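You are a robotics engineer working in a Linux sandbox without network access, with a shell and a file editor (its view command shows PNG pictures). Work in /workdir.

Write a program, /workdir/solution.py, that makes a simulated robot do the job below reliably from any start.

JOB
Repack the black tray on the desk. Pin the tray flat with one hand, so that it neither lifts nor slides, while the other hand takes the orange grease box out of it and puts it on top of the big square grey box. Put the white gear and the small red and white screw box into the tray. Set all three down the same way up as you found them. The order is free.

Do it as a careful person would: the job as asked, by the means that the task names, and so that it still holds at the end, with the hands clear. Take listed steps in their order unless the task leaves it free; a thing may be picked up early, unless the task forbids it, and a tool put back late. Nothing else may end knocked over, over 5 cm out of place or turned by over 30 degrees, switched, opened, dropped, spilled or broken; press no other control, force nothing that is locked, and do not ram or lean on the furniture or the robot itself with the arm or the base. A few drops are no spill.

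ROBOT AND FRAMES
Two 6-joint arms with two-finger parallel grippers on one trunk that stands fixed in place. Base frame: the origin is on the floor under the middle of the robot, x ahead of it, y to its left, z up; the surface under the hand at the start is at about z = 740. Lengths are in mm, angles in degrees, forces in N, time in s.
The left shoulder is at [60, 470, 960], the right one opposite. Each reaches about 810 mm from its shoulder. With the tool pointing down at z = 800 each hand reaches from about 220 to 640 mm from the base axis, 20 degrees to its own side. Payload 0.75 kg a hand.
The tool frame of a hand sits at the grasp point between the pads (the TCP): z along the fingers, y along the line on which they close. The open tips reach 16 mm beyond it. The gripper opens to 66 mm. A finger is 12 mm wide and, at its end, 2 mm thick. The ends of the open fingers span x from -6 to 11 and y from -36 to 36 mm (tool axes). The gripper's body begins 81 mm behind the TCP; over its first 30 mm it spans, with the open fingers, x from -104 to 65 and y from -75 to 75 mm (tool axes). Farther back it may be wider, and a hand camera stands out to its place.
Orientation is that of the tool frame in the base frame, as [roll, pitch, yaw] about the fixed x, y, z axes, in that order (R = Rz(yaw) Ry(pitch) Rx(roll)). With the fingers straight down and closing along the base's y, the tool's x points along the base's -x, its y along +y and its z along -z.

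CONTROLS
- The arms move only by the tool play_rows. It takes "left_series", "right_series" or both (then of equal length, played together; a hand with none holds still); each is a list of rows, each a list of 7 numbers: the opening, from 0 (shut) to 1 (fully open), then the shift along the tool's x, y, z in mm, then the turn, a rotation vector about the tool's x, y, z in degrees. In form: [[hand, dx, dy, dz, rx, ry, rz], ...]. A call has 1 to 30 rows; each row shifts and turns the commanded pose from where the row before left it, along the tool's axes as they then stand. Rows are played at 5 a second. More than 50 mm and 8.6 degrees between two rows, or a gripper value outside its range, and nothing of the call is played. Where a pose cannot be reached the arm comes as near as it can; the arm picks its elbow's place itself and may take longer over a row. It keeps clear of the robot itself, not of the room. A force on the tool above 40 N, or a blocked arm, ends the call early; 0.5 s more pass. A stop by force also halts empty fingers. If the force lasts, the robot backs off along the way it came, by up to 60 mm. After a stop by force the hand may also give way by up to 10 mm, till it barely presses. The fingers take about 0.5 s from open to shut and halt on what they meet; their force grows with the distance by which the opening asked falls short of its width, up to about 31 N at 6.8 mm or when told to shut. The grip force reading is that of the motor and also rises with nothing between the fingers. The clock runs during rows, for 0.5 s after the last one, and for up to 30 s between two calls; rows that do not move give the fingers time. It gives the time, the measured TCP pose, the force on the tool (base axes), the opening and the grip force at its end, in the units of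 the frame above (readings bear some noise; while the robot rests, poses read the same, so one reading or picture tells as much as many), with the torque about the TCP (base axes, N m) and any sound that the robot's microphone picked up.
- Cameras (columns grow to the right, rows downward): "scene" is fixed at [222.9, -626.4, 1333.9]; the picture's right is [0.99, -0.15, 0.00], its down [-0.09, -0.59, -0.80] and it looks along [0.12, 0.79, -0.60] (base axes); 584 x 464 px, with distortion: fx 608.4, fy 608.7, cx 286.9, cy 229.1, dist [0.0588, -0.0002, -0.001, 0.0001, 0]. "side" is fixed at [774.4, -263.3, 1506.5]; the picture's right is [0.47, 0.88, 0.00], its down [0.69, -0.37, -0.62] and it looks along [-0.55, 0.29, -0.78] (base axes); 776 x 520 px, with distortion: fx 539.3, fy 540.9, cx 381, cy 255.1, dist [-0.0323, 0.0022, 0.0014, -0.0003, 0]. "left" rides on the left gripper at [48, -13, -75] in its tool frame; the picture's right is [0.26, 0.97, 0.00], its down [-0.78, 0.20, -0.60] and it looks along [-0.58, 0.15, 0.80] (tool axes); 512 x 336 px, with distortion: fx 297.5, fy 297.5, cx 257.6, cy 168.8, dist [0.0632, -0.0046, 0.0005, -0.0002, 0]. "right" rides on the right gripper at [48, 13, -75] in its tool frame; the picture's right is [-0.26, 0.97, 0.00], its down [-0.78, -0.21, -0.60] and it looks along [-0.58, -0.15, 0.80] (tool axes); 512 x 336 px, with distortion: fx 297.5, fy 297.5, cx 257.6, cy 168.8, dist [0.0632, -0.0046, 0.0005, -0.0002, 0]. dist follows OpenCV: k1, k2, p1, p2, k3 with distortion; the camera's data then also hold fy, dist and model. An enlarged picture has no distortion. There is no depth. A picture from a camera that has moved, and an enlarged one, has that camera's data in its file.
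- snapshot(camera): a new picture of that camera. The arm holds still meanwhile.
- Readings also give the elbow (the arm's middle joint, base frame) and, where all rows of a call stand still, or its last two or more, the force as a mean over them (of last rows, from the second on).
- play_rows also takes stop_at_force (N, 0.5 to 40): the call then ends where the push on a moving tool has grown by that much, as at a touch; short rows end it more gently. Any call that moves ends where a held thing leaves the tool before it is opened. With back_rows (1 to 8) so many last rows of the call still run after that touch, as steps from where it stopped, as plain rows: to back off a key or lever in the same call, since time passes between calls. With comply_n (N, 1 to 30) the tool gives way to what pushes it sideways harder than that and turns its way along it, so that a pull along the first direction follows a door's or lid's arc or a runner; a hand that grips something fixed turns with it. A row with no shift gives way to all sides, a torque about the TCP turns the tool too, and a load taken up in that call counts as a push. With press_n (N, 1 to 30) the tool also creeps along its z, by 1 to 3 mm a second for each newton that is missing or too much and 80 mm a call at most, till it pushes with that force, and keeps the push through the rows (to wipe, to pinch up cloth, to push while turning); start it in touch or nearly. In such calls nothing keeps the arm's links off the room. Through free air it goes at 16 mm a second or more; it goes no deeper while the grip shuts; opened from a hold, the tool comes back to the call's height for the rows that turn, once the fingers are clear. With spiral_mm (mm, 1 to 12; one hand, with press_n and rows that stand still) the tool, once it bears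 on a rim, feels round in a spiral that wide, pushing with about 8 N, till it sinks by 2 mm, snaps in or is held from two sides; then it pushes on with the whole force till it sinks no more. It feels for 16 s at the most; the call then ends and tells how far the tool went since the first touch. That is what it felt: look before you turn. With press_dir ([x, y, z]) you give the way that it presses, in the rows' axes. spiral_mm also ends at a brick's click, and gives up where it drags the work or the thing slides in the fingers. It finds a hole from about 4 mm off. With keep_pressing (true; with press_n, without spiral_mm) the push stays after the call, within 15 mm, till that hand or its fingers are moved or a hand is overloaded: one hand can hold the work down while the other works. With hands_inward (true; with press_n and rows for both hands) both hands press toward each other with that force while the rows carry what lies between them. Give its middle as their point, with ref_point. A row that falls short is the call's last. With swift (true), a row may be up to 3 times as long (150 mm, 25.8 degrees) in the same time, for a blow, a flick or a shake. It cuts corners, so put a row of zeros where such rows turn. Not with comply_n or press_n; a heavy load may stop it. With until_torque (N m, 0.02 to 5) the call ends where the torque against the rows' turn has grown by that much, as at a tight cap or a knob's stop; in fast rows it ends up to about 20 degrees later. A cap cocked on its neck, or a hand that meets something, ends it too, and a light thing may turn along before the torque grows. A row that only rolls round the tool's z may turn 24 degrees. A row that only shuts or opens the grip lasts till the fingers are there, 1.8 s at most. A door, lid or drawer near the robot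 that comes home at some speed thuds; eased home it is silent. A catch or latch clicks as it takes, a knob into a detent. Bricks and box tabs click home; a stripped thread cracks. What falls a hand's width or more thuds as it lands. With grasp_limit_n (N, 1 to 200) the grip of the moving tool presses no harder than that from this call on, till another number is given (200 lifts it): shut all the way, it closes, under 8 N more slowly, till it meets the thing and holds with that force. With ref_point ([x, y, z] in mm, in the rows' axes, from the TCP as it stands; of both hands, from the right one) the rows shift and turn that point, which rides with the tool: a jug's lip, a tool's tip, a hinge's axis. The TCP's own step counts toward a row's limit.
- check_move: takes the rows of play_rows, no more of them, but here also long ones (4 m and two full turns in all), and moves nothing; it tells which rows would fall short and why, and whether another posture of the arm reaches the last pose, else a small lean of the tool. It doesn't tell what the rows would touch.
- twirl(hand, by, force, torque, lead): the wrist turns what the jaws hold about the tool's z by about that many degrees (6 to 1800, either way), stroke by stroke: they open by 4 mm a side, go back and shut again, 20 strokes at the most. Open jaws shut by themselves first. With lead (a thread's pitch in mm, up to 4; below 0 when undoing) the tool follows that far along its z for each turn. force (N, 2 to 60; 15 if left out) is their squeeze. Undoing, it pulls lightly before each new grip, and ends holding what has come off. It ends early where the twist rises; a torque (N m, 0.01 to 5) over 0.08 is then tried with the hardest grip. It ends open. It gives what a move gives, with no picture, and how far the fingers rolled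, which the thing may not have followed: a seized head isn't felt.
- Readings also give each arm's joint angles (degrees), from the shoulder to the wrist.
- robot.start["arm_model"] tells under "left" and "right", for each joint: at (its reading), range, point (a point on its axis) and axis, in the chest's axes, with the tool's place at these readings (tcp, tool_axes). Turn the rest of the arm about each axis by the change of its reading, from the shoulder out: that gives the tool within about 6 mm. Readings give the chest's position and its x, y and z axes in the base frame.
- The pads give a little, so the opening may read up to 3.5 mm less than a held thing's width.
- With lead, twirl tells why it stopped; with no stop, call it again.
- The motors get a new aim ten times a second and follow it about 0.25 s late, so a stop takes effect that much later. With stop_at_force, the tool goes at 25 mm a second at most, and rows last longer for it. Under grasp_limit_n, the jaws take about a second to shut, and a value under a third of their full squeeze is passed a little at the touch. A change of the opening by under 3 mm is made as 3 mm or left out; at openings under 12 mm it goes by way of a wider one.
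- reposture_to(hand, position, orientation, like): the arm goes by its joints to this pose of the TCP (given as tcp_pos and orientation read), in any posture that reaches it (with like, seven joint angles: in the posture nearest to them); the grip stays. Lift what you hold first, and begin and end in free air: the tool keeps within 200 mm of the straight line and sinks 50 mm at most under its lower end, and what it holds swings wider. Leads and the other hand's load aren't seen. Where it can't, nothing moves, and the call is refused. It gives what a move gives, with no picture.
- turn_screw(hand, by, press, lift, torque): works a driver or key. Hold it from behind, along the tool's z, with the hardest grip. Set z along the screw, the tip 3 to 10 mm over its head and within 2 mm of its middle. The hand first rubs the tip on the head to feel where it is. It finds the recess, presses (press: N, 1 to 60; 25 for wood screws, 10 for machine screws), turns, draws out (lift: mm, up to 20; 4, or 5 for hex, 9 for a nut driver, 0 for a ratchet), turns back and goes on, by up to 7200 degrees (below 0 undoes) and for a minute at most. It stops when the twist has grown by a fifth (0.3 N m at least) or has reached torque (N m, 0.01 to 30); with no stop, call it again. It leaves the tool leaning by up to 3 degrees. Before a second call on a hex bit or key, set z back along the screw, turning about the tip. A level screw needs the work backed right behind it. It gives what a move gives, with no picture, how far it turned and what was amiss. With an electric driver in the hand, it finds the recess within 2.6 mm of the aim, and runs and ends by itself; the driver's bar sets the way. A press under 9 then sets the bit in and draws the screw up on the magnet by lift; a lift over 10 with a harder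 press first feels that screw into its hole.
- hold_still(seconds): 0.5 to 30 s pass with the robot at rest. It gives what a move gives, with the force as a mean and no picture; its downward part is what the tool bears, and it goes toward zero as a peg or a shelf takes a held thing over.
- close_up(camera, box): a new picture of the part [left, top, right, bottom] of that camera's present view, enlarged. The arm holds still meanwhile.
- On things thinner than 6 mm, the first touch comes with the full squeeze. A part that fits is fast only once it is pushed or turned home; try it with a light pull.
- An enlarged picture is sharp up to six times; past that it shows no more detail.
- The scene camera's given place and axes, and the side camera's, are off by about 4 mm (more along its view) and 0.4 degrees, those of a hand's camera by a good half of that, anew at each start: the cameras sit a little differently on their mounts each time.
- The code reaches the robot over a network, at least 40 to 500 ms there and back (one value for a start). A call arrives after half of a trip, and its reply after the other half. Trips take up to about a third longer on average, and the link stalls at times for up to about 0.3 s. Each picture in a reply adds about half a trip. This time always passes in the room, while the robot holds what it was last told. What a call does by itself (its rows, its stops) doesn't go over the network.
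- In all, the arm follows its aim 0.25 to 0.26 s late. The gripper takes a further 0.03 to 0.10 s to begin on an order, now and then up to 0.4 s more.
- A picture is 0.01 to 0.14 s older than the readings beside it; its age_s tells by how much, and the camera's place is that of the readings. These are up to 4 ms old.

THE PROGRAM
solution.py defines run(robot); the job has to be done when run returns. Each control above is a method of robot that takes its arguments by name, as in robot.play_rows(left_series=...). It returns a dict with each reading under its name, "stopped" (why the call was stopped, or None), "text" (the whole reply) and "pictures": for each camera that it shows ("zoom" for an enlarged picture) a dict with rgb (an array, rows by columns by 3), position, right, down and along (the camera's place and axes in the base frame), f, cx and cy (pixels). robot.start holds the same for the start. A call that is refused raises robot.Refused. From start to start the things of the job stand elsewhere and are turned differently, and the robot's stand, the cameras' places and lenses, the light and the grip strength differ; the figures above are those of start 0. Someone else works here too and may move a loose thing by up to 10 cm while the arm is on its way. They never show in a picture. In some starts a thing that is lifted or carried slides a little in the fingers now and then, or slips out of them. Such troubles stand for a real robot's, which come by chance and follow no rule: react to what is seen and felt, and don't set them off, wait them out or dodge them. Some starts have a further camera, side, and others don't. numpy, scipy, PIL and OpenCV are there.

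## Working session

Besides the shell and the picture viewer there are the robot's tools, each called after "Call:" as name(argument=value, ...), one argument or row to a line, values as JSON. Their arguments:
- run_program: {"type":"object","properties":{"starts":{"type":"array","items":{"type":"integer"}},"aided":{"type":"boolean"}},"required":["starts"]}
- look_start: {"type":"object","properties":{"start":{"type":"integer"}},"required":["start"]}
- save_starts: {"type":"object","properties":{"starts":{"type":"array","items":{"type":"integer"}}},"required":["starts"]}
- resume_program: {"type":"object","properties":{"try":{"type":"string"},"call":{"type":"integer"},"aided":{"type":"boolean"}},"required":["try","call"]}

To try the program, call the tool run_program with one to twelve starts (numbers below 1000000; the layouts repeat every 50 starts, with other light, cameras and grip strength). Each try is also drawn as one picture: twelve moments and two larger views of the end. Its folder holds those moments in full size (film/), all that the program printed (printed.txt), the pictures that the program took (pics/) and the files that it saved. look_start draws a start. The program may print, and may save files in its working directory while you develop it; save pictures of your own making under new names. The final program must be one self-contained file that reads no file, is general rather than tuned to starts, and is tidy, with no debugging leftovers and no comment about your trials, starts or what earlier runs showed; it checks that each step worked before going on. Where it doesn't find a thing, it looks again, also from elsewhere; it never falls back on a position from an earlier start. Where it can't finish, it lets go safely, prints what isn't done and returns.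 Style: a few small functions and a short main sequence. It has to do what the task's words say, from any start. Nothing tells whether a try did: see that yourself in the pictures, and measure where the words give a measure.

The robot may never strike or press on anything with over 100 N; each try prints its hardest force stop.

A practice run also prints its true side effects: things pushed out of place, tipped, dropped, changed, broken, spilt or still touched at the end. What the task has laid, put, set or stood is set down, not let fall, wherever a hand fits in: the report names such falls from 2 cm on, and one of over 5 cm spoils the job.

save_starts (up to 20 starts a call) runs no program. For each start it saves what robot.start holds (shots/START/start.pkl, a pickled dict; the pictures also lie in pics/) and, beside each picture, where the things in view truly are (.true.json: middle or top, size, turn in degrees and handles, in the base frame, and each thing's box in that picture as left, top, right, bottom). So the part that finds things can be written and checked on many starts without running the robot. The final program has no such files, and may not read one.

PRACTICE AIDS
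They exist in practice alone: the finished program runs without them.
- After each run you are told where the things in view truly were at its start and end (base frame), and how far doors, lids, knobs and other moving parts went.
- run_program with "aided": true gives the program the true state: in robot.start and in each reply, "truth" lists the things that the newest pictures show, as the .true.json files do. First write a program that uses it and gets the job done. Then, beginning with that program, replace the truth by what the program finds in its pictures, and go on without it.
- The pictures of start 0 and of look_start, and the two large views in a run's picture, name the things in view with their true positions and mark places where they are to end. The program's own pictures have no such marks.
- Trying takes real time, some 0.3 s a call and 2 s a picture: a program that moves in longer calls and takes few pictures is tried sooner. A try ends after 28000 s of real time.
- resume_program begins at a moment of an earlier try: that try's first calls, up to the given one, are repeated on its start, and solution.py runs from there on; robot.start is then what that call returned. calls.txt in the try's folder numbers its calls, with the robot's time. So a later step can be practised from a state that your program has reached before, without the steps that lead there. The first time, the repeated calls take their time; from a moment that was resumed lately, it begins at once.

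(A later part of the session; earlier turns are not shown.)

Call:
run_program(
  starts=[105,118,139,100,137,102],
  aided=true,
)

```text
start 105: the program ran to its end; ended at 505 s after 227 calls; force stops 5, the hardest at 40 N; side effects: none; picture: runs/019_start105/film.png
truly, at the start (base frame, mm): tool tray middle [540.0, 67.0, 756.0], turned -90.0 degrees; grease box middle [530.0, 5.0, 761.0], turned -90.0 degrees; hotend box middle [339.0, 222.0, 760.0], turned 157.0 degrees; printed gear middle [354.0, -190.0, 753.0], turned -139.0 degrees; tool tray top [540.0, 67.0, 744.0], turned -90.0 degrees; screw box middle [308.0, -99.0, 755.0], turned -144.0 degrees; printer door middle [475.0, 360.0, 1046.0], turned to 0.0 degrees (shut 0.0, open 115.0); bodkin middle [500.0, -64.0, 747.0], turned 5.0 degrees; ruler middle [580.0, -105.0, 745.0], turned -86.0 degrees; printer start button middle [474.0, 395.0, 821.0], slid to -0.0 (shut 0.0, open 3.0); decanter stopper middle [735.0, 28.0, 1104.0], turned -75.0 degrees; decanter middle [735.0, 26.0, 999.0], turned -75.0 degrees; desk vise crank middle [660.0, -374.0, 933.0], turned to 0.0 degrees (shut 0.0, open 360.0); build plate middle [644.0, 375.0, 916.0], turned -90.0 degrees; printer model dial middle [463.0, 460.0, 818.0], turned to -60.0 degrees (shut -60.0, open 60.0); whisky glass middle [699.0, -4.0, 799.0], turned -90.0 degrees
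truly, at the end (base frame, mm): tool tray middle [539.0, 65.0, 756.0], turned -90.0 degrees; grease box middle [342.0, 220.0, 797.0], turned -67.0 degrees; hotend box middle [340.0, 221.0, 760.0], turned 157.0 degrees; printed gear middle [543.0, 14.0, 754.0], turned -123.0 degrees; tool tray top [539.0, 65.0, 744.0], turned -90.0 degrees; screw box middle [531.0, 96.0, 756.0], turned 16.0 degrees; printer door middle [475.0, 360.0, 1046.0], turned to 0.0 degrees (shut 0.0, open 115.0); printer model dial middle [463.0, 460.0, 818.0], turned to -60.0 degrees (shut -60.0, open 60.0); printer power switch middle [469.0, 525.0, 819.0], turned to -18.0 degrees (shut -18.0, open 18.0); plush cat middle [437.0, -611.0, 853.0], turned -90.0 degrees; bodkin middle [500.0, -64.0, 747.0], turned 5.0 degrees; desk vise crank middle [660.0, -374.0, 933.0], turned to 0.0 degrees (shut 0.0, open 360.0)
truly, parts that move: printer door turns from 0 (shut) to 115 (open) degrees: 0 at the start, 0 to 0 on the way, 0 at the end; printer start button slides from 0 (shut) to 3 (open) mm: -0 at the start, -0 to -0 on the way, -0 at the end; desk vise crank turns from 0 (shut) to 360 (open) degrees: 0 at the start, 0 to 0 on the way, 0 at the end; printer model dial turns from -60 (shut) to 60 (open) degrees: -60 at the start, -60 to -60 on the way, -60 at the end; printer power switch turns from -18 (shut) to 18 (open) degrees: -18 at the start, -18 to -18 on the way, -18 at the end; printer heated bed slides from 0 (shut) to 252 (open) mm: -0 at the start, -0 to -0 on the way, -0 at the end; printer stop button slides from 0 (shut) to 3 (open) mm: -0 at the start, -0 to -0 on the way, -0 at the end; salt lamp button slides from 0 (shut) to 3 (open) mm: -0 at the start, -0 to -0 on the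 way, -0 at the end
stopped in row 28 (left hand): the force on the tool passed its limit at 40 N (the readings are from after the stop); the commanded pose is now the measured one
stopped in row 14 (left hand): the force on the tool passed its limit at 40 N (the readings are from after the stop); the commanded pose is now the measured one
stopped in row 3 (left hand): the force on the tool passed its limit at 40 N (the readings are from after the stop); the commanded pose is now the measured one
stopped in row 8 (left hand): the force on the tool passed its limit at 40 N (the readings are from after the stop); the commanded pose is now the measured one
stopped in row 8 (left hand): the force on the tool passed its limit at 40 N (the readings are from after the stop); the commanded pose is now the measured one
the fingers do not get down beside the grease box
stopped in row 8 (left hand): the held thing left the tool; the commanded pose is now the measured one

start 118: the program ran to its end; ended at 310 s after 164 calls; force stops 1, the hardest at 40 N; side effects: none; picture: runs/019_start118/film.png
truly, at the start (base frame, mm): tool tray middle [540.0, 67.0, 756.0], turned -90.0 degrees; grease box middle [530.0, 5.0, 761.0], turned -90.0 degrees; hotend box middle [329.0, 91.0, 760.0], turned -131.0 degrees; printed gear middle [430.0, -198.0, 753.0], turned -122.0 degrees; tool tray top [540.0, 67.0, 744.0], turned -90.0 degrees; screw box middle [331.0, -91.0, 755.0], turned 156.0 degrees; printer door middle [475.0, 360.0, 1046.0], turned to 0.0 degrees (shut 0.0, open 115.0); bodkin middle [500.0, -64.0, 747.0], turned 5.0 degrees; printer stop button middle [474.0, 355.0, 821.0], slid to -0.0 (shut 0.0, open 3.0); ruler middle [580.0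, -105.0, 745.0], turned -86.0 degrees; printer start button middle [474.0, 395.0, 821.0], slid to -0.0 (shut 0.0, open 3.0); desk vise crank middle [660.0, -374.0, 933.0], turned to 0.0 degrees (shut 0.0, open 360.0); printer model dial middle [463.0, 460.0, 818.0], turned to -60.0 degrees (shut -60.0, open 60.0); build plate middle [644.0, 375.0, 916.0], turned -90.0 degrees; decanter middle [735.0, 26.0, 999.0], turned -75.0 degrees
truly, at the end (base frame, mm): tool tray middle [541.0, 67.0, 756.0], turned -89.0 degrees; grease box middle [327.0, 88.0, 797.0], turned -87.0 degrees; hotend box middle [330.0, 89.0, 760.0], turned -132.0 degrees; printed gear middle [538.0, 21.0, 754.0], turned -124.0 degrees; tool tray top [541.0, 67.0, 744.0], turned -89.0 degrees; screw box middle [535.0, 103.0, 756.0], turned -165.0 degrees; printer door middle [475.0, 360.0, 1046.0], turned to 0.0 degrees (shut 0.0, open 115.0); printer stop button middle [474.0, 355.0, 821.0], slid to -0.0 (shut 0.0, open 3.0); printer start button middle [474.0, 395.0, 821.0], slid to -0.0 (shut 0.0, open 3.0); printer model dial middle [463.0, 460.0, 818.0], turned to -60.0 degrees (shut -60.0, open 60.0); printer power switch middle [469.0, 525.0, 819.0], turned to -18.0 degrees (shut -18.0, open 18.0); plush cat middle [437.0, -611.0, 853.0], turned -90.0 degrees; build plate middle [644.0, 375.0, 916.0], turned -90.0 degrees; bodkin middle [500.0, -64.0, 747.0], turned 5.0 degrees; desk vise crank middle [660.0, -374.0, 933.0], turned to 0.0 degrees (shut 0.0, open 360.0)
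truly, parts that move: printer door turns from 0 (shut) to 115 (open) degrees: 0 at the start, 0 to 0 on the way, 0 at the end; printer stop button slides from 0 (shut) to 3 (open) mm: -0 at the start, -0 to -0 on the way, -0 at the end; printer start button slides from 0 (shut) to 3 (open) mm: -0 at the start, -0 to -0 on the way, -0 at the end; desk vise crank turns from 0 (shut) to 360 (open) degrees: 0 at the start, 0 to 0 on the way, 0 at the end; printer model dial turns from -60 (shut) to 60 (open) degrees: -60 at the start, -60 to -60 on the way, -60 at the end; printer power switch turns from -18 (shut) to 18 (open) degrees: -18 at the start, -18 to -18 on the way, -18 at the end; salt lamp button slides from 0 (shut) to 3 (open) mm: -0 at the start, -0 to -0 on the way, -0 at the end; printer heated bed slides from 0 (shut) to 252 (open) mm: -0 at the start, -0 to -0 on the way, -0 at the end
no way to move the gear
stopped in row 8 (left hand): the force on the tool passed its limit at 40 N (the readings are from after the stop); the commanded pose is now the measured one
the fingers missed the gear

start 139: the program ran to its end; ended at 584 s after 295 calls; force stops 0; side effects: none; picture: runs/019_start139/film.png
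truly, at the start (base frame, mm): tool tray middle [475.0, 119.0, 756.0], turned 86.0 degrees; grease box middle [489.0, 180.0, 761.0], turned 86.0 degrees; hotend box middle [275.0, 216.0, 760.0], turned 27.0 degrees; printed gear middle [251.0, -142.0, 753.0], turned -26.0 degrees; tool tray top [475.0, 119.0, 744.0], turned 86.0 degrees; screw box middle [359.0, -145.0, 755.0], turned -145.0 degrees; printer door middle [425.0, 410.0, 1046.0], turned to 0.0 degrees (shut 0.0, open 115.0); bodkin middle [450.0, -14.0, 747.0], turned 5.0 degrees; printer stop button middle [423.0, 405.0, 821.0], slid to -0.0 (shut 0.0, open 3.0); ruler middle [530.0, -55.0, 745.0], turned -86.0 degrees; printer start button middle [423.0, 445.0, 821.0], slid to -0.0 (shut 0.0, open 3.0); decanter middle [685.0, 76.0, 999.0], turned -75.0 degrees; build plate middle [594.0, 425.0, 916.0], turned -90.0 degrees; printer heated bed middle [627.0, 425.0, 908.0], slid to -0.0 (shut 0.0, open 252.0); decanter stopper middle [685.0, 78.0, 1104.0], turned -75.0 degrees; whisky glass middle [649.0, 46.0, 799.0], turned -90.0 degrees
truly, at the end (base frame, mm): tool tray middle [476.0, 122.0, 756.0], turned 84.0 degrees; grease box middle [273.0, 214.0, 797.0], turned 72.0 degrees; hotend box middle [276.0, 214.0, 760.0], turned 27.0 degrees; printed gear middle [472.0, 82.0, 754.0], turned 37.0 degrees; tool tray top [476.0, 122.0, 744.0], turned 84.0 degrees; screw box middle [459.0, 157.0, 756.0], turned 102.0 degrees; printer door middle [425.0, 410.0, 1046.0], turned to 0.0 degrees (shut 0.0, open 115.0); printer stop button middle [423.0, 405.0, 821.0], slid to -0.0 (shut 0.0, open 3.0); printer start button middle [423.0, 445.0, 821.0], slid to -0.0 (shut 0.0, open 3.0); plush cat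 middle [387.0, -561.0, 853.0], turned -90.0 degrees; desk vise crank middle [610.0, -324.0, 933.0], turned to 0.0 degrees (shut 0.0, open 360.0); desk vise cam lever middle [626.0, -356.0, 904.0], turned to -0.0 degrees (shut 0.0, open 70.0); bodkin middle [450.0, -14.0, 747.0], turned 5.0 degrees
truly, parts that move: printer door turns from 0 (shut) to 115 (open) degrees: 0 at the start, 0 to 0 on the way, 0 at the end; printer stop button slides from 0 (shut) to 3 (open) mm: -0 at the start, -0 to -0 on the way, -0 at the end; printer start button slides from 0 (shut) to 3 (open) mm: -0 at the start, -0 to -0 on the way, -0 at the end; printer heated bed slides from 0 (shut) to 252 (open) mm: -0 at the start, -0 to -0 on the way, -0 at the end; desk vise crank turns from 0 (shut) to 360 (open) degrees: 0 at the start, 0 to 0 on the way, 0 at the end; desk vise cam lever turns from 0 (shut) to 70 (open) degrees: -0 at the start, -0 to -0 on the way, -0 at the end; printer model dial turns from -60 (shut) to 60 (open) degrees: -60 at the start, -60 to -60 on the way, -60 at the end; salt lamp button slides from 0 (shut) to 3 (open) mm: -0 at the start, -0 to -0 on the way, -0 at the end
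the grease box is not under the left hand
stopped in row 8 (right hand): the held thing left the tool; the commanded pose is now the measured one
stopped in row 12 (left hand): the held thing left the tool; the commanded pose is now the measured one
the left hand cannot see the screw box
the left hand cannot see the screw box
the left hand cannot see the screw box

start 100: the program ran to its end; ended at 410 s after 184 calls; force stops 4, the hardest at 40 N; side effects: none; picture: runs/019_start100/film.png
truly, at the start (base frame, mm): tool tray middle [540.0, 67.0, 756.0], turned -90.0 degrees; grease box middle [530.0, 5.0, 761.0], turned -90.0 degrees; hotend box middle [317.0, 184.0, 760.0], turned 16.0 degrees; printed gear middle [346.0, -185.0, 753.0], turned -116.0 degrees; tool tray top [540.0, 67.0, 744.0], turned -90.0 degrees; screw box middle [318.0, -84.0, 755.0], turned 142.0 degrees; printer door middle [475.0, 360.0, 1046.0], turned to 0.0 degrees (shut 0.0, open 115.0); bodkin middle [500.0, -64.0, 747.0], turned 5.0 degrees; desk vise crank middle [660.0, -374.0, 933.0], turned to 0.0 degrees (shut 0.0, open 360.0); printer start button middle [473.0, 395.0, 821.0], slid to -0.0 (shut 0.0, open 3.0); ruler middle [580.0, -105.0, 745.0], turned -86.0 degrees; desk vise cam lever middle [676.0, -406.0, 904.0], turned to -0.0 degrees (shut 0.0, open 70.0); decanter middle [735.0, 26.0, 999.0], turned -75.0 degrees; build plate middle [644.0, 375.0, 916.0], turned -90.0 degrees; printer model dial middle [463.0, 460.0, 818.0], turned to -60.0 degrees (shut -60.0, open 60.0); whisky glass middle [699.0, -4.0, 799.0], turned -90.0 degrees
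truly, at the end (base frame, mm): tool tray middle [541.0, 69.0, 756.0], turned -90.0 degrees; grease box middle [319.0, 187.0, 797.0], turned -74.0 degrees; hotend box middle [317.0, 184.0, 760.0], turned 16.0 degrees; printed gear middle [538.0, 16.0, 754.0], turned -108.0 degrees; tool tray top [541.0, 69.0, 744.0], turned -90.0 degrees; screw box middle [533.0, 91.0, 756.0], turned -166.0 degrees; printer door middle [475.0, 360.0, 1046.0], turned to 0.0 degrees (shut 0.0, open 115.0); printer stop button middle [473.0, 355.0, 821.0], slid to -0.0 (shut 0.0, open 3.0); printer start button middle [473.0, 395.0, 821.0], slid to -0.0 (shut 0.0, open 3.0); printer model dial middle [463.0, 460.0, 818.0], turned to -60.0 degrees (shut -60.0, open 60.0); printer power switch middle [469.0, 525.0, 819.0], turned to -18.0 degrees (shut -18.0, open 18.0); plush cat middle [437.0, -611.0, 853.0], turned -90.0 degrees; bodkin middle [500.0, -64.0, 747.0], turned 5.0 degrees; desk vise crank middle [660.0, -374.0, 933.0], turned to 0.0 degrees (shut 0.0, open 360.0); build plate middle [644.0, 375.0, 916.0], turned -90.0 degrees
truly, parts that move: printer door turns from 0 (shut) to 115 (open) degrees: 0 at the start, 0 to 0 on the way, 0 at the end; desk vise crank turns from 0 (shut) to 360 (open) degrees: 0 at the start, 0 to 0 on the way, 0 at the end; printer start button slides from 0 (shut) to 3 (open) mm: -0 at the start, -0 to -0 on the way, -0 at the end; desk vise cam lever turns from 0 (shut) to 70 (open) degrees: -0 at the start, -0 to -0 on the way, -0 at the end; printer model dial turns from -60 (shut) to 60 (open) degrees: -60 at the start, -60 to -60 on the way, -60 at the end; printer power switch turns from -18 (shut) to 18 (open) degrees: -18 at the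 start, -18 to -18 on the way, -18 at the end; printer heated bed slides from 0 (shut) to 252 (open) mm: -0 at the start, -0 to -0 on the way, -0 at the end; salt lamp button slides from 0 (shut) to 3 (open) mm: -0 at the start, -0 to -0 on the way, -0 at the end
the fingers do not get down beside the grease box
stopped in row 13 (left hand): the force on the tool passed its limit at 40 N (the readings are from after the stop); the commanded pose is now the measured one
stopped in row 8 (left hand): the force on the tool passed its limit at 40 N (the readings are from after the stop); the commanded pose is now the measured one
stopped in row 3 (left hand): the force on the tool passed its limit at 40 N (the readings are from after the stop); the commanded pose is now the measured one
the right hand falls short
stopped in row 3 (left hand): the force on the tool passed its limit at 40 N (the readings are from after the stop); the commanded pose is now the measured one

start 137: the program ran to its end; ended at 278 s after 120 calls; force stops 1, the hardest at 40 N; side effects: none; picture: runs/019_start137/film.png
truly, at the start (base frame, mm): tool tray middle [540.0, 117.0, 756.0], turned -90.0 degrees; grease box middle [530.0, 55.0, 761.0], turned -90.0 degrees; hotend box middle [372.0, 78.0, 760.0], turned 84.0 degrees; printed gear middle [448.0, -152.0, 753.0], turned 79.0 degrees; tool tray top [540.0, 117.0, 744.0], turned -90.0 degrees; screw box middle [382.0, -64.0, 755.0], turned 5.0 degrees; printer door middle [475.0, 410.0, 1046.0], turned to 0.0 degrees (shut 0.0, open 115.0); bodkin middle [500.0, -14.0, 747.0], turned 5.0 degrees; printer stop button middle [474.0, 405.0, 821.0], slid to -0.0 (shut 0.0, open 3.0); printer start button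 middle [474.0, 445.0, 821.0], slid to -0.0 (shut 0.0, open 3.0); decanter middle [735.0, 76.0, 999.0], turned -75.0 degrees; ruler middle [580.0, -55.0, 745.0], turned -86.0 degrees; whisky glass middle [699.0, 46.0, 799.0], turned -90.0 degrees; build plate middle [644.0, 425.0, 916.0], turned -90.0 degrees; decanter stopper middle [735.0, 78.0, 1104.0], turned -75.0 degrees; whisky stand middle [735.0, 76.0, 822.0], turned -90.0 degrees
truly, at the end (base frame, mm): tool tray middle [542.0, 117.0, 756.0], turned -90.0 degrees; grease box middle [373.0, 75.0, 797.0], turned -96.0 degrees; hotend box middle [372.0, 78.0, 760.0], turned 84.0 degrees; printed gear middle [525.0, 73.0, 754.0], turned -49.0 degrees; tool tray top [542.0, 117.0, 744.0], turned -90.0 degrees; screw box middle [553.0, 153.0, 756.0], turned 30.0 degrees; printer door middle [475.0, 410.0, 1046.0], turned to 0.0 degrees (shut 0.0, open 115.0); printer model dial middle [463.0, 510.0, 818.0], turned to -60.0 degrees (shut -60.0, open 60.0); plush cat middle [437.0, -561.0, 853.0], turned -90.0 degrees; desk vise crank middle [660.0, -324.0, 933.0], turned to 0.0 degrees (shut 0.0, open 360.0)
truly, parts that move: printer door turns from 0 (shut) to 115 (open) degrees: 0 at the start, 0 to 0 on the way, 0 at the end; printer stop button slides from 0 (shut) to 3 (open) mm: -0 at the start, -0 to -0 on the way, -0 at the end; printer start button slides from 0 (shut) to 3 (open) mm: -0 at the start, -0 to -0 on the way, -0 at the end; printer model dial turns from -60 (shut) to 60 (open) degrees: -60 at the start, -60 to -60 on the way, -60 at the end; desk vise crank turns from 0 (shut) to 360 (open) degrees: 0 at the start, 0 to 0 on the way, 0 at the end; desk vise cam lever turns from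 0 (shut) to 70 (open) degrees: -0 at the start, -0 to -0 on the way, -0 at the end; salt lamp button slides from 0 (shut) to 3 (open) mm: -0 at the start, -0 to -0 on the way, -0 at the end
stopped in row 3 (left hand): the force on the tool passed its limit at 40 N (the readings are from after the stop); the commanded pose is now the measured one

start 102: the program ran to its end; ended at 164 s after 90 calls; force stops 0; side effects: none; picture: runs/019_start102/film.png
truly, at the start (base frame, mm): tool tray middle [490.0, 117.0, 756.0], turned -90.0 degrees; grease box middle [480.0, 55.0, 761.0], turned -90.0 degrees; hotend box middle [322.0, 211.0, 760.0], turned 12.0 degrees; printed gear middle [364.0, -84.0, 753.0], turned -90.0 degrees; tool tray top [490.0, 117.0, 744.0], turned -90.0 degrees; screw box middle [276.0, -57.0, 755.0], turned -114.0 degrees; printer door middle [425.0, 410.0, 1046.0], turned to 0.0 degrees (shut 0.0, open 115.0); printer stop button middle [423.0, 405.0, 821.0], slid to -0.0 (shut 0.0, open 3.0); printer start button middle [423.0, 445.0, 821.0], slid to -0.0 (shut 0.0, open 3.0); bodkin middle [450.0, -14.0, 747.0], turned 5.0 degrees; build plate middle [594.0, 425.0, 916.0], turned -90.0 degrees; ruler middle [530.0, -55.0, 745.0], turned -86.0 degrees; printer model dial middle [413.0, 510.0, 818.0], turned to -60.0 degrees (shut -60.0, open 60.0); decanter middle [685.0, 76.0, 999.0], turned -75.0 degrees; printer heated bed middle [627.0, 425.0, 908.0], slid to -0.0 (shut 0.0, open 252.0); whisky glass middle [649.0, 46.0, 799.0], turned -90.0 degrees
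truly, at the end (base frame, mm): tool tray middle [491.0, 115.0, 756.0], turned -90.0 degrees; grease box middle [323.0, 210.0, 797.0], turned -123.0 degrees; hotend box middle [323.0, 210.0, 760.0], turned 12.0 degrees; printed gear middle [515.0, 69.0, 754.0], turned -94.0 degrees; tool tray top [491.0, 115.0, 744.0], turned -90.0 degrees; screw box middle [483.0, 153.0, 756.0], turned 89.0 degrees; printer door middle [425.0, 410.0, 1046.0], turned to 0.0 degrees (shut 0.0, open 115.0); printer stop button middle [423.0, 405.0, 821.0], slid to -0.0 (shut 0.0, open 3.0); printer start button middle [423.0, 445.0, 821.0], slid to -0.0 (shut 0.0, open 3.0); printer model dial middle [413.0, 510.0, 818.0], turned to -60.0 degrees (shut -60.0, open 60.0); plush cat middle [387.0, -561.0, 853.0], turned -90.0 degrees; bodkin middle [450.0, -14.0, 747.0], turned 5.0 degrees
truly, parts that move: printer door turns from 0 (shut) to 115 (open) degrees: 0 at the start, 0 to 0 on the way, 0 at the end; printer stop button slides from 0 (shut) to 3 (open) mm: -0 at the start, -0 to -0 on the way, -0 at the end; printer start button slides from 0 (shut) to 3 (open) mm: -0 at the start, -0 to -0 on the way, -0 at the end; printer model dial turns from -60 (shut) to 60 (open) degrees: -60 at the start, -60 to -60 on the way, -60 at the end; printer heated bed slides from 0 (shut) to 252 (open) mm: -0 at the start, -0 to -0 on the way, -0 at the end; desk vise cam lever turns from 0 (shut) to 70 (open) degrees: -0 at the start, -0 to -0 on the way, -0 at the end; salt lamp button slides from 0 (shut) to 3 (open) mm: -0 at the start, -0 to -0 on the way, -0 at the end
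```

```bash
cd /workdir/dev; python summ.py 019
```

```text
019_start100 ['184', '404'] h0/0 dz-4 p0/0 h1/0 dz-2 p1/0 h1/0 dz-1 p2/0 t2/0 s2/0 u2/0 | NO 1:sc-grey 14:sc-grey 26:sc-grey 40:le-grey 57:sc-grey 60:sc-grea 63:sc-tray 64:sc-tray
   25 PRINT the fingers do not get down beside the grease box
   28 STOPPED stopped in row 13 (left hand): the force on the tool passed its limit at 40 N 
   54 STOPPED stopped in row 8 (left hand): the force on the tool passed its limit at 40 N 
   57 STOPPED stopped in row 3 (left hand): the force on the tool passed its limit at 40 N 
   59 TEXT right hand out of reach, approached as far as the arm can: row 4 (row 4: the arm would meet the other arm; short by 20.0 mm a
   59 PRINT the right hand falls short
   176 STOPPED stopped in row 3 (left hand): the force on the tool passed its limit at 40 N 
019_start102 ['90', '164'] h0/0 dz4 p1/0 t0/0 s0/0 u1/0 | NO 
019_start105 ['227', '505'] h0/0 dz-1 p0/0 h0/0 dz4 p1/0 h1/0 dz4 p0/0 t1/0 s1/0 u2/1 | NO 19:ri-tray 28:le-tray 30:ri-tray 35:le-grey
   24 STOPPED stopped in row 28 (left hand): the force on the tool passed its limit at 40 N 
   28 STOPPED stopped in row 14 (left hand): the force on the tool passed its limit at 40 N 
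   32 STOPPED stopped in row 3 (left hand): the force on the tool passed its limit at 40 N 
   34 STOPPED stopped in row 8 (left hand): the force on the tool passed its limit at 40 N 
   35 STOPPED stopped in row 8 (left hand): the force on the tool passed its limit at 40 N 
   63 PRINT the fingers do not get down beside the grease box
   153 STOPPED stopped in row 8 (left hand): the held thing left the tool
019_start118 ['164', '310'] h0/0 dz5 p3/0 t3/0 s4/0 u1/1 | NO 4:sc-gear 30:sc-grea
   93 PRINT no way to move the gear
   112 STOPPED stopped in row 8 (left hand): the force on the tool passed its limit at 40 N 
   137 PRINT the fingers missed the gear
019_start137 ['120', '278'] h0/0 dz-1 p1/0 t1/0 s1/0 u1/0 | NO 2:sc-scre 15:le-grey
   119 STOPPED stopped in row 3 (left hand): the force on the tool passed its limit at 40 N 
019_start139 ['295', '583'] h0/0 dz-2 p0/0 h1/0 dz-2 p1/0 t1/0 s1/0 u4/0 | NO 2:sc-scre 12:le-grea 14:sc-grey 16:sc-scre 22:si-grey 29:le-tray 31:ri-tray 41:sc-grey 43:sc-scre 45:sc-grea 49:si-grey 65:sc-scre 67:sc-grea 71:si-scre 73:le-grey 76:le-scre 78:sc-scre 79:le-grey 82:le-scre 84:sc-scre 86:si-scre 87:le-grey 91:le-scre 93:sc-scre 94:le-grey 98:le-scre 100:sc-scre 102:si-scre 103:le-grey 107:le-scre 109:sc-scre 110:le-grey 114:le-scre 116:sc-scre 121:sc-scre 123:sc-grea 127:si-scre 129:le-grey 133:le-scre 135:sc-scre 136:le-grey 140:le-scre 142:sc-scre 144:le-scre 146:sc-scre 148:si-scre 149:le-grey 153:le-scre 155:sc-scre 156:le-grey 160:le-scre 162:sc-scre 164:le-scre 166:sc-scre 168:si-scre 169:le-grey 173:le-scre 175:sc-scre 176:le-grey 180:le-scre 182:sc-scre 185:sc-grey 187:sc-scre 189:sc-grea 193:si-grey 195:si-scre 197:si-grea 201:le-scre 204:sc-scre 205:le-grey 210:le-scre 212:sc-scre 214:si-scre 215:le-grey 219:le-scre 221:sc-scre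 222:le-grey 226:le-scre 228:sc-scre 230:si-scre 231:le-grey 235:le-scre 237:sc-scre 238:le-grey 243:sc-grey 245:sc-scre 247:sc-grea 251:si-grey 253:si-scre 255:si-grea 259:le-scre 262:sc-scre 263:le-grey 272:le-scre 274:sc-scre 276:si-scre 277:le-grey 288:sc-grey 291:sc-grea 295:si-grey
   20 PRINT the grease box is not under the left hand
   87 STOPPED stopped in row 8 (right hand): the held thing left the tool
   133 STOPPED stopped in row 12 (left hand): the held thing left the tool
   166 PRINT the left hand cannot see the screw box
   206 PRINT the left hand cannot see the screw box
   232 PRINT the left hand cannot see the screw box
```

```bash
cd /workdir/dev; wc -l p/*.py; cat p/a_geo.py p/c_arm.py
```

```text
  164 p/a_geo.py
  295 p/b_vis.py
  208 p/c_arm.py
  173 p/d_plan.py
  287 p/e_job.py
 1127 total
"""Repack the tray: pin it, move the grease box onto the grey box, put the gear and the screw box in.

Lengths are in mm, angles in degrees. A pose of a hand is [x, y, z, heading, lean, tilt]: the
fingers hang down, close across the heading, and swing toward the heading by the tilt.
"""
from copy import copy, deepcopy
from dataclasses import dataclass, replace
from functools import cached_property

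import cv2
import numpy as np
from scipy.spatial.distance import cdist
from scipy.spatial.transform import Rotation

DESK = 740.
OPEN = 66.
TIPS = 16.      # beyond the TCP
UP = np.array([0, 0, 1., 0, 0, 0])
CROSS = {name: np.cross(np.eye(3), axis) for name, axis in zip('XYZ', np.eye(3))}


class Setback(Exception):
    """A step did not work."""


class Overload(Setback):
    """A force stopped a hand."""


# ---------------------------------------------------------------- shapes

def rot(axes, *angles):
    """Rotation matrices for turns about the named axes in a row; the angles may be arrays."""
    R = np.eye(3)
    for axis, angle in zip(axes, angles):
        K, a = CROSS[axis], np.radians(angle)[..., None, None]
        R = R @ (np.eye(3) + np.sin(a) * K + (1 - np.cos(a)) * (K @ K))
    return R


def tool_axes(pose):
    return rot('ZXY', pose[..., 3], pose[..., 4], 180 - pose[..., 5])


def pose_of(tcp, axes):
    heading, lean, pitch = Rotation.from_matrix(axes.reshape(-1, 3, 3)).as_euler('ZXY', degrees=True).T.reshape(3, *tcp.shape[:-1])
    return np.concatenate([tcp, np.stack([heading, lean, wrap(180 - pitch)], -1)], -1)


def wrap(angle, period=360):
    return (angle + period / 2) % period - period / 2


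def grid(*values):
    """All combinations of the values, one to a row."""
    return np.stack(np.meshgrid(*values, indexing='ij'), -1).reshape(-1, len(values)).astype(float)


@dataclass(frozen=True)
class Block:
    """A prism with rounded corners, hollow if it has a wall. Its own axes start in the middle of its foot."""
    size: tuple
    x: float = 0.
    y: float = 0.
    foot: float = DESK
    yaw: float = 0.
    corner: float = 0.
    wall: float = 0.
    name: str = ''
    lean: float = 0.
    tilt: float = 0.

    @cached_property
    def axes(self):
        return rot('ZXY', self.yaw, self.lean, self.tilt)

    @property
    def origin(self):
        return np.array([self.x, self.y, self.foot])

    @property
    def top(self):
        return self.foot + self.size[2]

    @property
    def seat(self):
        """The height at which things stand in or on it."""
        return self.foot + (self.wall or self.size[2])

    def place(self, points):
        return points @ self.axes.T + self.origin

    def local(self, points):
        return (points - self.origin) @ self.axes

    def place_hand(self, holds):
        return pose_of(self.place(holds[..., :3]), self.axes @ tool_axes(holds))

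    def local_hand(self, poses):
        return pose_of(self.local(poses[..., :3]), self.axes.T @ tool_axes(poses))

    def held_at(self, pose, hold):
        """Where it is when a hand at this pose has this hold on it."""
        axes = tool_axes(pose) @ tool_axes(hold).T
        yaw, lean, tilt = Rotation.from_matrix(axes).as_euler('ZXY', degrees=True)
        x, y, foot = pose[:3] - axes @ hold[:3]
        return replace(self, x=x, y=y, foot=foot, yaw=yaw, lean=lean, tilt=tilt)

    def corners(self):
        return grid([-.5, 0, .5], [-.5, 0, .5], [0, 1]) * self.size

    def margin(self, q):
        """How far points in its own axes lie outside its footprint."""
        u, v = (np.abs(q[..., k]) - self.size[k] / 2 + self.corner for k in range(2))
        return np.hypot(np.maximum(u, 0), np.maximum(v, 0)) + np.minimum(np.maximum(u, v), 0) - self.corner

    def outside(self, points):
        return self.margin(self.local(points))

    def distance(self, points):
        q = self.local(points)
        u = np.abs(self.margin(q) + self.wall / 2) - self.wall / 2 if self.wall else self.margin(q)
        v = np.maximum(-q[..., 2], q[..., 2] - self.size[2])
        return np.hypot(np.maximum(u, 0), np.maximum(v, 0)) + np.minimum(np.maximum(u, v), 0)


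@dataclass
class Balls:
    centres: np.ndarray
    radii: np.ndarray
    name: str = 'arm'

    def grown(self, margin):
        return replace(self, radii=self.radii + margin)

    def distance(self, p):
        radii = np.broadcast_to(self.radii, self.centres.shape[:-1]).ravel()
        return (cdist(p.reshape(-1, 3), self.centres.reshape(-1, 3)) - radii).min(1).reshape(p.shape[:-1])


TRAY, GREASE, GREY, SCREWS, GEAR = 'tray', 'grease box', 'grey box', 'screw box', 'gear'
SHAPES = {GREY: Block((115, 115, 40), name=GREY),
          SCREWS: Block((70, 50, 25), foot=DESK + 3, name=SCREWS),
          GREASE: Block((40, 100, 34), foot=DESK + 4, name=GREASE),
          GEAR: Block((52, 52, 12), foot=DESK + 3, corner=26, name=GEAR),
          TRAY: Block((195, 170, 32), corner=10, wall=4, name=TRAY)}


def furniture(tray):
    """Zones to keep out of. The robot's stand varies, so most are measured from the middle of the tray's far wall."""
    x, y = tray.place(tray.corners())[:, 0].max(), tray.y

    def zone(x0, x1, y0, y1, top, corner=0, foot=DESK):
        return Block((x1 - x0, y1 - y0, top - foot), x + (x0 + x1) / 2, y + (y0 + y1) / 2, foot, 0, corner)
    return [Block((3000, 3000, 100), foot=DESK - 100),                  # desk
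            Block((440, 1230, 55), -35, 0, 780),                        # the robot's platform
            zone(-146, 245, 123, 470, 1300),                            # printer
            zone(-188, -130, 150, 190, 1110, foot=980),                 # its handle
            zone(-165, 260, 106, 480, 785),                             # its plinth
            zone(10, 210, -141, 59, 905, 100),                          # whisky stand
            zone(45, 175, -106, 24, 1130, 65),                          # decanter
            zone(-290, -120, -512, -342, 960, 85),                      # plush cat: head,
            zone(-300, -25, -1000, -362, 900, 80),                      # body
            zone(-350, -245, -447, -322, 790, 40)]                      # and paw


# ---------------------------------------------------------------- arms

UPPER_ARM, FOREARM, TOOL, ELBOW_KINK = 305.85, 300., 200., 11.23
JOINT_RANGE = np.array([[-30, -70, 34, -160, 5, -172], [130, 70, 160, 160, 124, 172]])
DEAD_BAND = np.array([.15, 1.15, .45, .17, .22, .17])      # how far each joint trails its command
BLOCKED = 12.                                               # the risk of a pose that hits something
STRAIGHT, BENT = 46., 68.                                   # elbow angles: its friction can stop the arm, or never does
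PIN_FORCE = 8
STILL = [[0.] * 6]


def steps(tcp, axes):
    """The shifts and turns, in the tool's axes, from each pose to the next."""
    back = np.swapaxes(axes[:-1], 1, 2)
    return (back @ np.diff(tcp, axis=0)[..., None])[..., 0], Rotation.from_matrix(back @ axes[1:]).as_rotvec(degrees=True)


class Arm:
    def __init__(self, robot, world, name):
        self.robot, self.world, self.name = robot, world, name
        self.side = 1 if name == 'right' else -1
        self.shoulder = np.array([60., -470 * self.side, 960])
        self.slack, self.opening = np.zeros(6), OPEN
        self.partner, self.pushing, self.far_out = None, False, STRAIGHT
        self.held = self.hold = None       # the thing in the fingers, as it stood, and the hand's pose in that thing's axes
        self.note(robot.start)

    def note(self, reply):
        """Take in the readings."""
        self.width = reply[self.name + '_gripper_width']
        axes = Rotation.from_euler('xyz', reply[self.name + '_orientation'], degrees=True).as_matrix()
        self.q = self.inverse(np.array(reply[self.name + '_tcp_pos']), axes)

    def forward(self, q):
        """The TCP, the tool's axes and the elbow at these joint angles."""
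        waist, shoulder, elbow, roll, pitch, spin = np.moveaxis(q, -1, 0)
        joint = self.shoulder + UPPER_ARM * rot('ZY', self.side * waist, shoulder + ELBOW_KINK)[..., 2]
        forearm = rot('ZY', self.side * waist, shoulder + elbow)
        axes = forearm @ rot('ZYZ', self.side * roll, pitch, self.side * spin)
        return joint + FOREARM * forearm[..., 2] + TOOL * axes[..., 2], axes, joint

    def inverse(self, tcp, axes):
        def acos(c):
            return np.degrees(np.arccos(np.clip(c, -1, 1)))

        def atan(y, x):
            return self.side * np.degrees(np.arctan2(y, x))
        wrist = tcp - TOOL * axes[..., 2] - self.shoulder
        d = np.linalg.norm(wrist, axis=-1)
        waist = atan(wrist[..., 1], wrist[..., 0])
        shoulder = acos(wrist[..., 2] / d) - acos((UPPER_ARM**2 + d**2 - FOREARM**2) / (2 * UPPER_ARM * d)) - ELBOW_KINK
        elbow = acos((d**2 - UPPER_ARM**2 - FOREARM**2) / (2 * UPPER_ARM * FOREARM)) + ELBOW_KINK
        W = rot('YZ', -shoulder - elbow, -self.side * waist) @ axes
        return np.stack([waist, shoulder, elbow, atan(W[..., 1, 2], W[..., 0, 2]), acos(W[..., 2, 2]),
                         atan(W[..., 2, 1], -W[..., 2, 0])], -1)

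    def truly(self, q, state=None):
        """The same as forward, with the errors of the readings allowed for."""
        error = self.world.error(self.name, state)
        tcp, axes, elbow = self.forward(q + error[6:12])
        return tcp + error[12:], axes, elbow

    def joints(self, poses):
        """The joint readings at which the hand truly has these poses."""
        error = self.world.error(self.name)
        return self.inverse(poses[..., :3] - error[12:], tool_axes(poses)) - error[6:12]

    def poses(self, q):
        return self.unwound(pose_of(*self.truly(q)[:2]))

    def pose(self):
        return self.poses(self.q)

    def unwound(self, poses):
        """The same poses with headings between which the wrist can turn."""
        wrist = poses[..., :3] - TOOL * tool_axes(poses)[..., 2] - self.shoulder
        ahead = np.degrees(np.arctan2(wrist[..., 1], wrist[..., 0]))
        poses = poses.copy()
        poses[..., 3] = ahead + wrap(poses[..., 3] - ahead)
        return poses

    def balls(self, poses, width, load=()):
        """Balls that cover the fingers (the first 24), the hand, its load and the arm."""
        hand = [(a * (4 + .07 * s), b * (width / 2 + 1.5 + .18 * s), 16 - s, 1.5 + .18 * s)
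                for s, a, b in grid([2, 12, 24, 38, 55, 72], [-1, 1], [-1, 1])]
        hand += [(x, y, -89, 15) for x, y in grid([-11, 7], np.linspace(-62, 62, 6))]
        hand += [(50, 13 * self.side, -82, 13), (30, 13 * self.side, -86, 9), (-88, -10, -117, 27), (-88, 10, -117, 27),
                 (-52, 0, -120, 22), (-12, 0, -122, 32), (0, 0, -160, 34), (0, 0, -205, 42)]
        hand = np.array(hand + [(*point, 0) for point in load])
        centres = poses[..., None, :3] + hand[:, :3] @ np.swapaxes(tool_axes(poses), -1, -2)
        tcp, axes, elbow = self.truly(self.joints(poses))
        links = [np.linspace(elbow, end, 6, axis=-2) for end in (tcp - TOOL * axes[..., 2], self.shoulder)]
        return Balls(np.concatenate([centres, *links], -2), np.r_[hand[:, 3], 45, 40, 36, 34, 34, 40, [50] * 6])

    def holds(self):
        return bool(self.held) and self.width > min(self.held.size[:2]) - 12

    def shape(self):
        return self.balls(self.pose(), self.width)

    def risk(self, poses, width, obstacles, load=()):
        """Near 0 for a pose well clear of obstacles and joint limits, 1 for each graze, and steeply more beyond."""
        q = self.joints(poses)
        spare = np.minimum(q - JOINT_RANGE[0], JOINT_RANGE[1] - q).min(-1)
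        balls = self.balls(poses[spare > 0], width, load)
        gaps = [1.5 * spare[spare > 0]]
        for obstacle in obstacles:
            gap = obstacle.distance(balls.centres) - balls.radii
            gaps += [gap[:, :12].min(1) + 3, gap[:, 12:].min(1) - 4]
        risk, gaps = 3 * BLOCKED - spare, np.array(gaps)
        risk[spare > 0] = np.where(gaps < 0, 1 - 2 * gaps, np.exp(-np.abs(gaps) / 8)).sum(0)
        return risk

    def send(self, rows, **options):
        for k in range(0, len(rows), 30):
            reply = self.robot.play_rows(**{self.name + '_series': [[self.opening / OPEN, *row] for row in rows[k:k + 30]]}, **options)
            self.note(reply)
            self.partner.note(reply)
            if reply['stopped']:
                self.slack, self.partner.slack = np.zeros((2, 6))
                raise (Overload if 'force' in reply['stopped'] else Setback)(reply['stopped'])
            if 'out of reach' in reply['text']:
                raise Setback(f'the {self.name} hand falls short')

    def move(self, corners, step=25, pressing=False):
        """Go straight from corner to corner."""
        corners = np.vstack([self.pose(), corners])
        self.follow(np.linspace(corners[:-1], corners[1:], 80, axis=1).reshape(-1, 6), step, pressing)

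    def lead(self, path):
        """Commands that take the joints along a path, each led by its dead band, and the rows each needs at least.

        Far out, the friction of shoulder and elbow together reads as a force that stops the arm. There they take turns.
        """
        last = path[0]
        yield self.q + self.slack, 0
        for k, q in enumerate(path[1:], 2):
            if q[2] > self.far_out:
                self.slack = np.clip(self.slack + 8 * (q - last), -DEAD_BAND, DEAD_BAND)
                yield q + self.slack, 0
                last = q
            elif np.abs(q - last)[1:3].max() > 2.5 or k == len(path):
                lifted = np.r_[q[0], np.minimum(last, q)[1:3], (last + q)[3:] / 2]
                for start, end in (last, lifted), (lifted, q):
                    self.slack = np.clip(8 * (end - start), -DEAD_BAND, DEAD_BAND)
                    yield from [(end + self.slack, 1)] * 2
                last = q

    def follow(self, poses, step, pressing=False):
        """Go along a path at so many mm a row."""
        path = self.joints(poses)
        aims, least = map(np.array, zip(*self.lead(path)))
        shifts, turns = (np.linalg.norm(part, axis=1) for part in steps(*self.forward(aims)[:2]))
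        rows = np.cumsum(np.r_[0, np.max([shifts / step, 4 * turns / step, least[1:]], 0)])
        marks = np.linspace(0, rows[-1], int(rows[-1]) + 2)
        aims = np.array([np.interp(marks, rows, angles) for angles in aims.T]).T
        self.world.drift(self.name, min(np.abs(path[-1] - path[0]).max() / 200, .15))
        try:
            self.send(np.hstack(steps(*self.forward(aims)[:2])).tolist() + STILL)
        except Overload:
            if not self.far_out < self.q[2] + 3 < BENT:
                raise
            self.far_out = BENT
            if self.partner.pushing:
                self.partner.press_down()
            return self.follow(np.vstack([self.pose(), poses[np.abs(path - self.q).max(1).argmin():]]), step, pressing)
        if pressing:
            self.slack = aims[-1] - self.q

    def sink(self, pose, below=0):
        """Go down to a pose, or so far below it, in short steps. False if the hand is held up before."""
        while (height := self.pose()[2] - pose[2] + below) > 2.5:
            step = min(height, 9)
            self.move(pose + (height - below - step) * UP, 6, pressing=True)
            if step > 6 and height - (self.pose()[2] - pose[2] + below) < step / 3:
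                return False
            if step < 6:
                break
        return True

    def push_direction(self):
        """Down, and a little toward the shoulder, since the arm gives way outward under an upward load."""
        inward = (self.shoulder - self.pose()[:3]) * [1, 1, 0]
        return np.r_[.37 * inward / np.linalg.norm(inward), 0, 0, 0] - UP

    def press_down(self):
        """Press down until the hand sinks no more, and go on pressing until it rises."""
        self.pushing = True
        for _ in range(3):
            before, way = self.pose(), self.push_direction()[:3]
            self.send(STILL * 8, press_n=PIN_FORCE, press_dir=(way @ tool_axes(before)).tolist(), keep_pressing=True)
            if before[2] - self.pose()[2] < 1.5:
                break

    def rise(self, height):
        """Go up by so much, or back the way it pushed; a hand that was pressing down needs more than one go."""
        goal = self.pose() + height * (-self.push_direction() if self.pushing else UP)
        self.pushing = False
        for _ in range(3):
            if self.pose()[2] < goal[2] - min(8, height / 2):
                self.move(goal, 10)

    def grip(self, opening):
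        if opening != self.opening:
            self.opening = opening
            self.send(STILL * 3)
```

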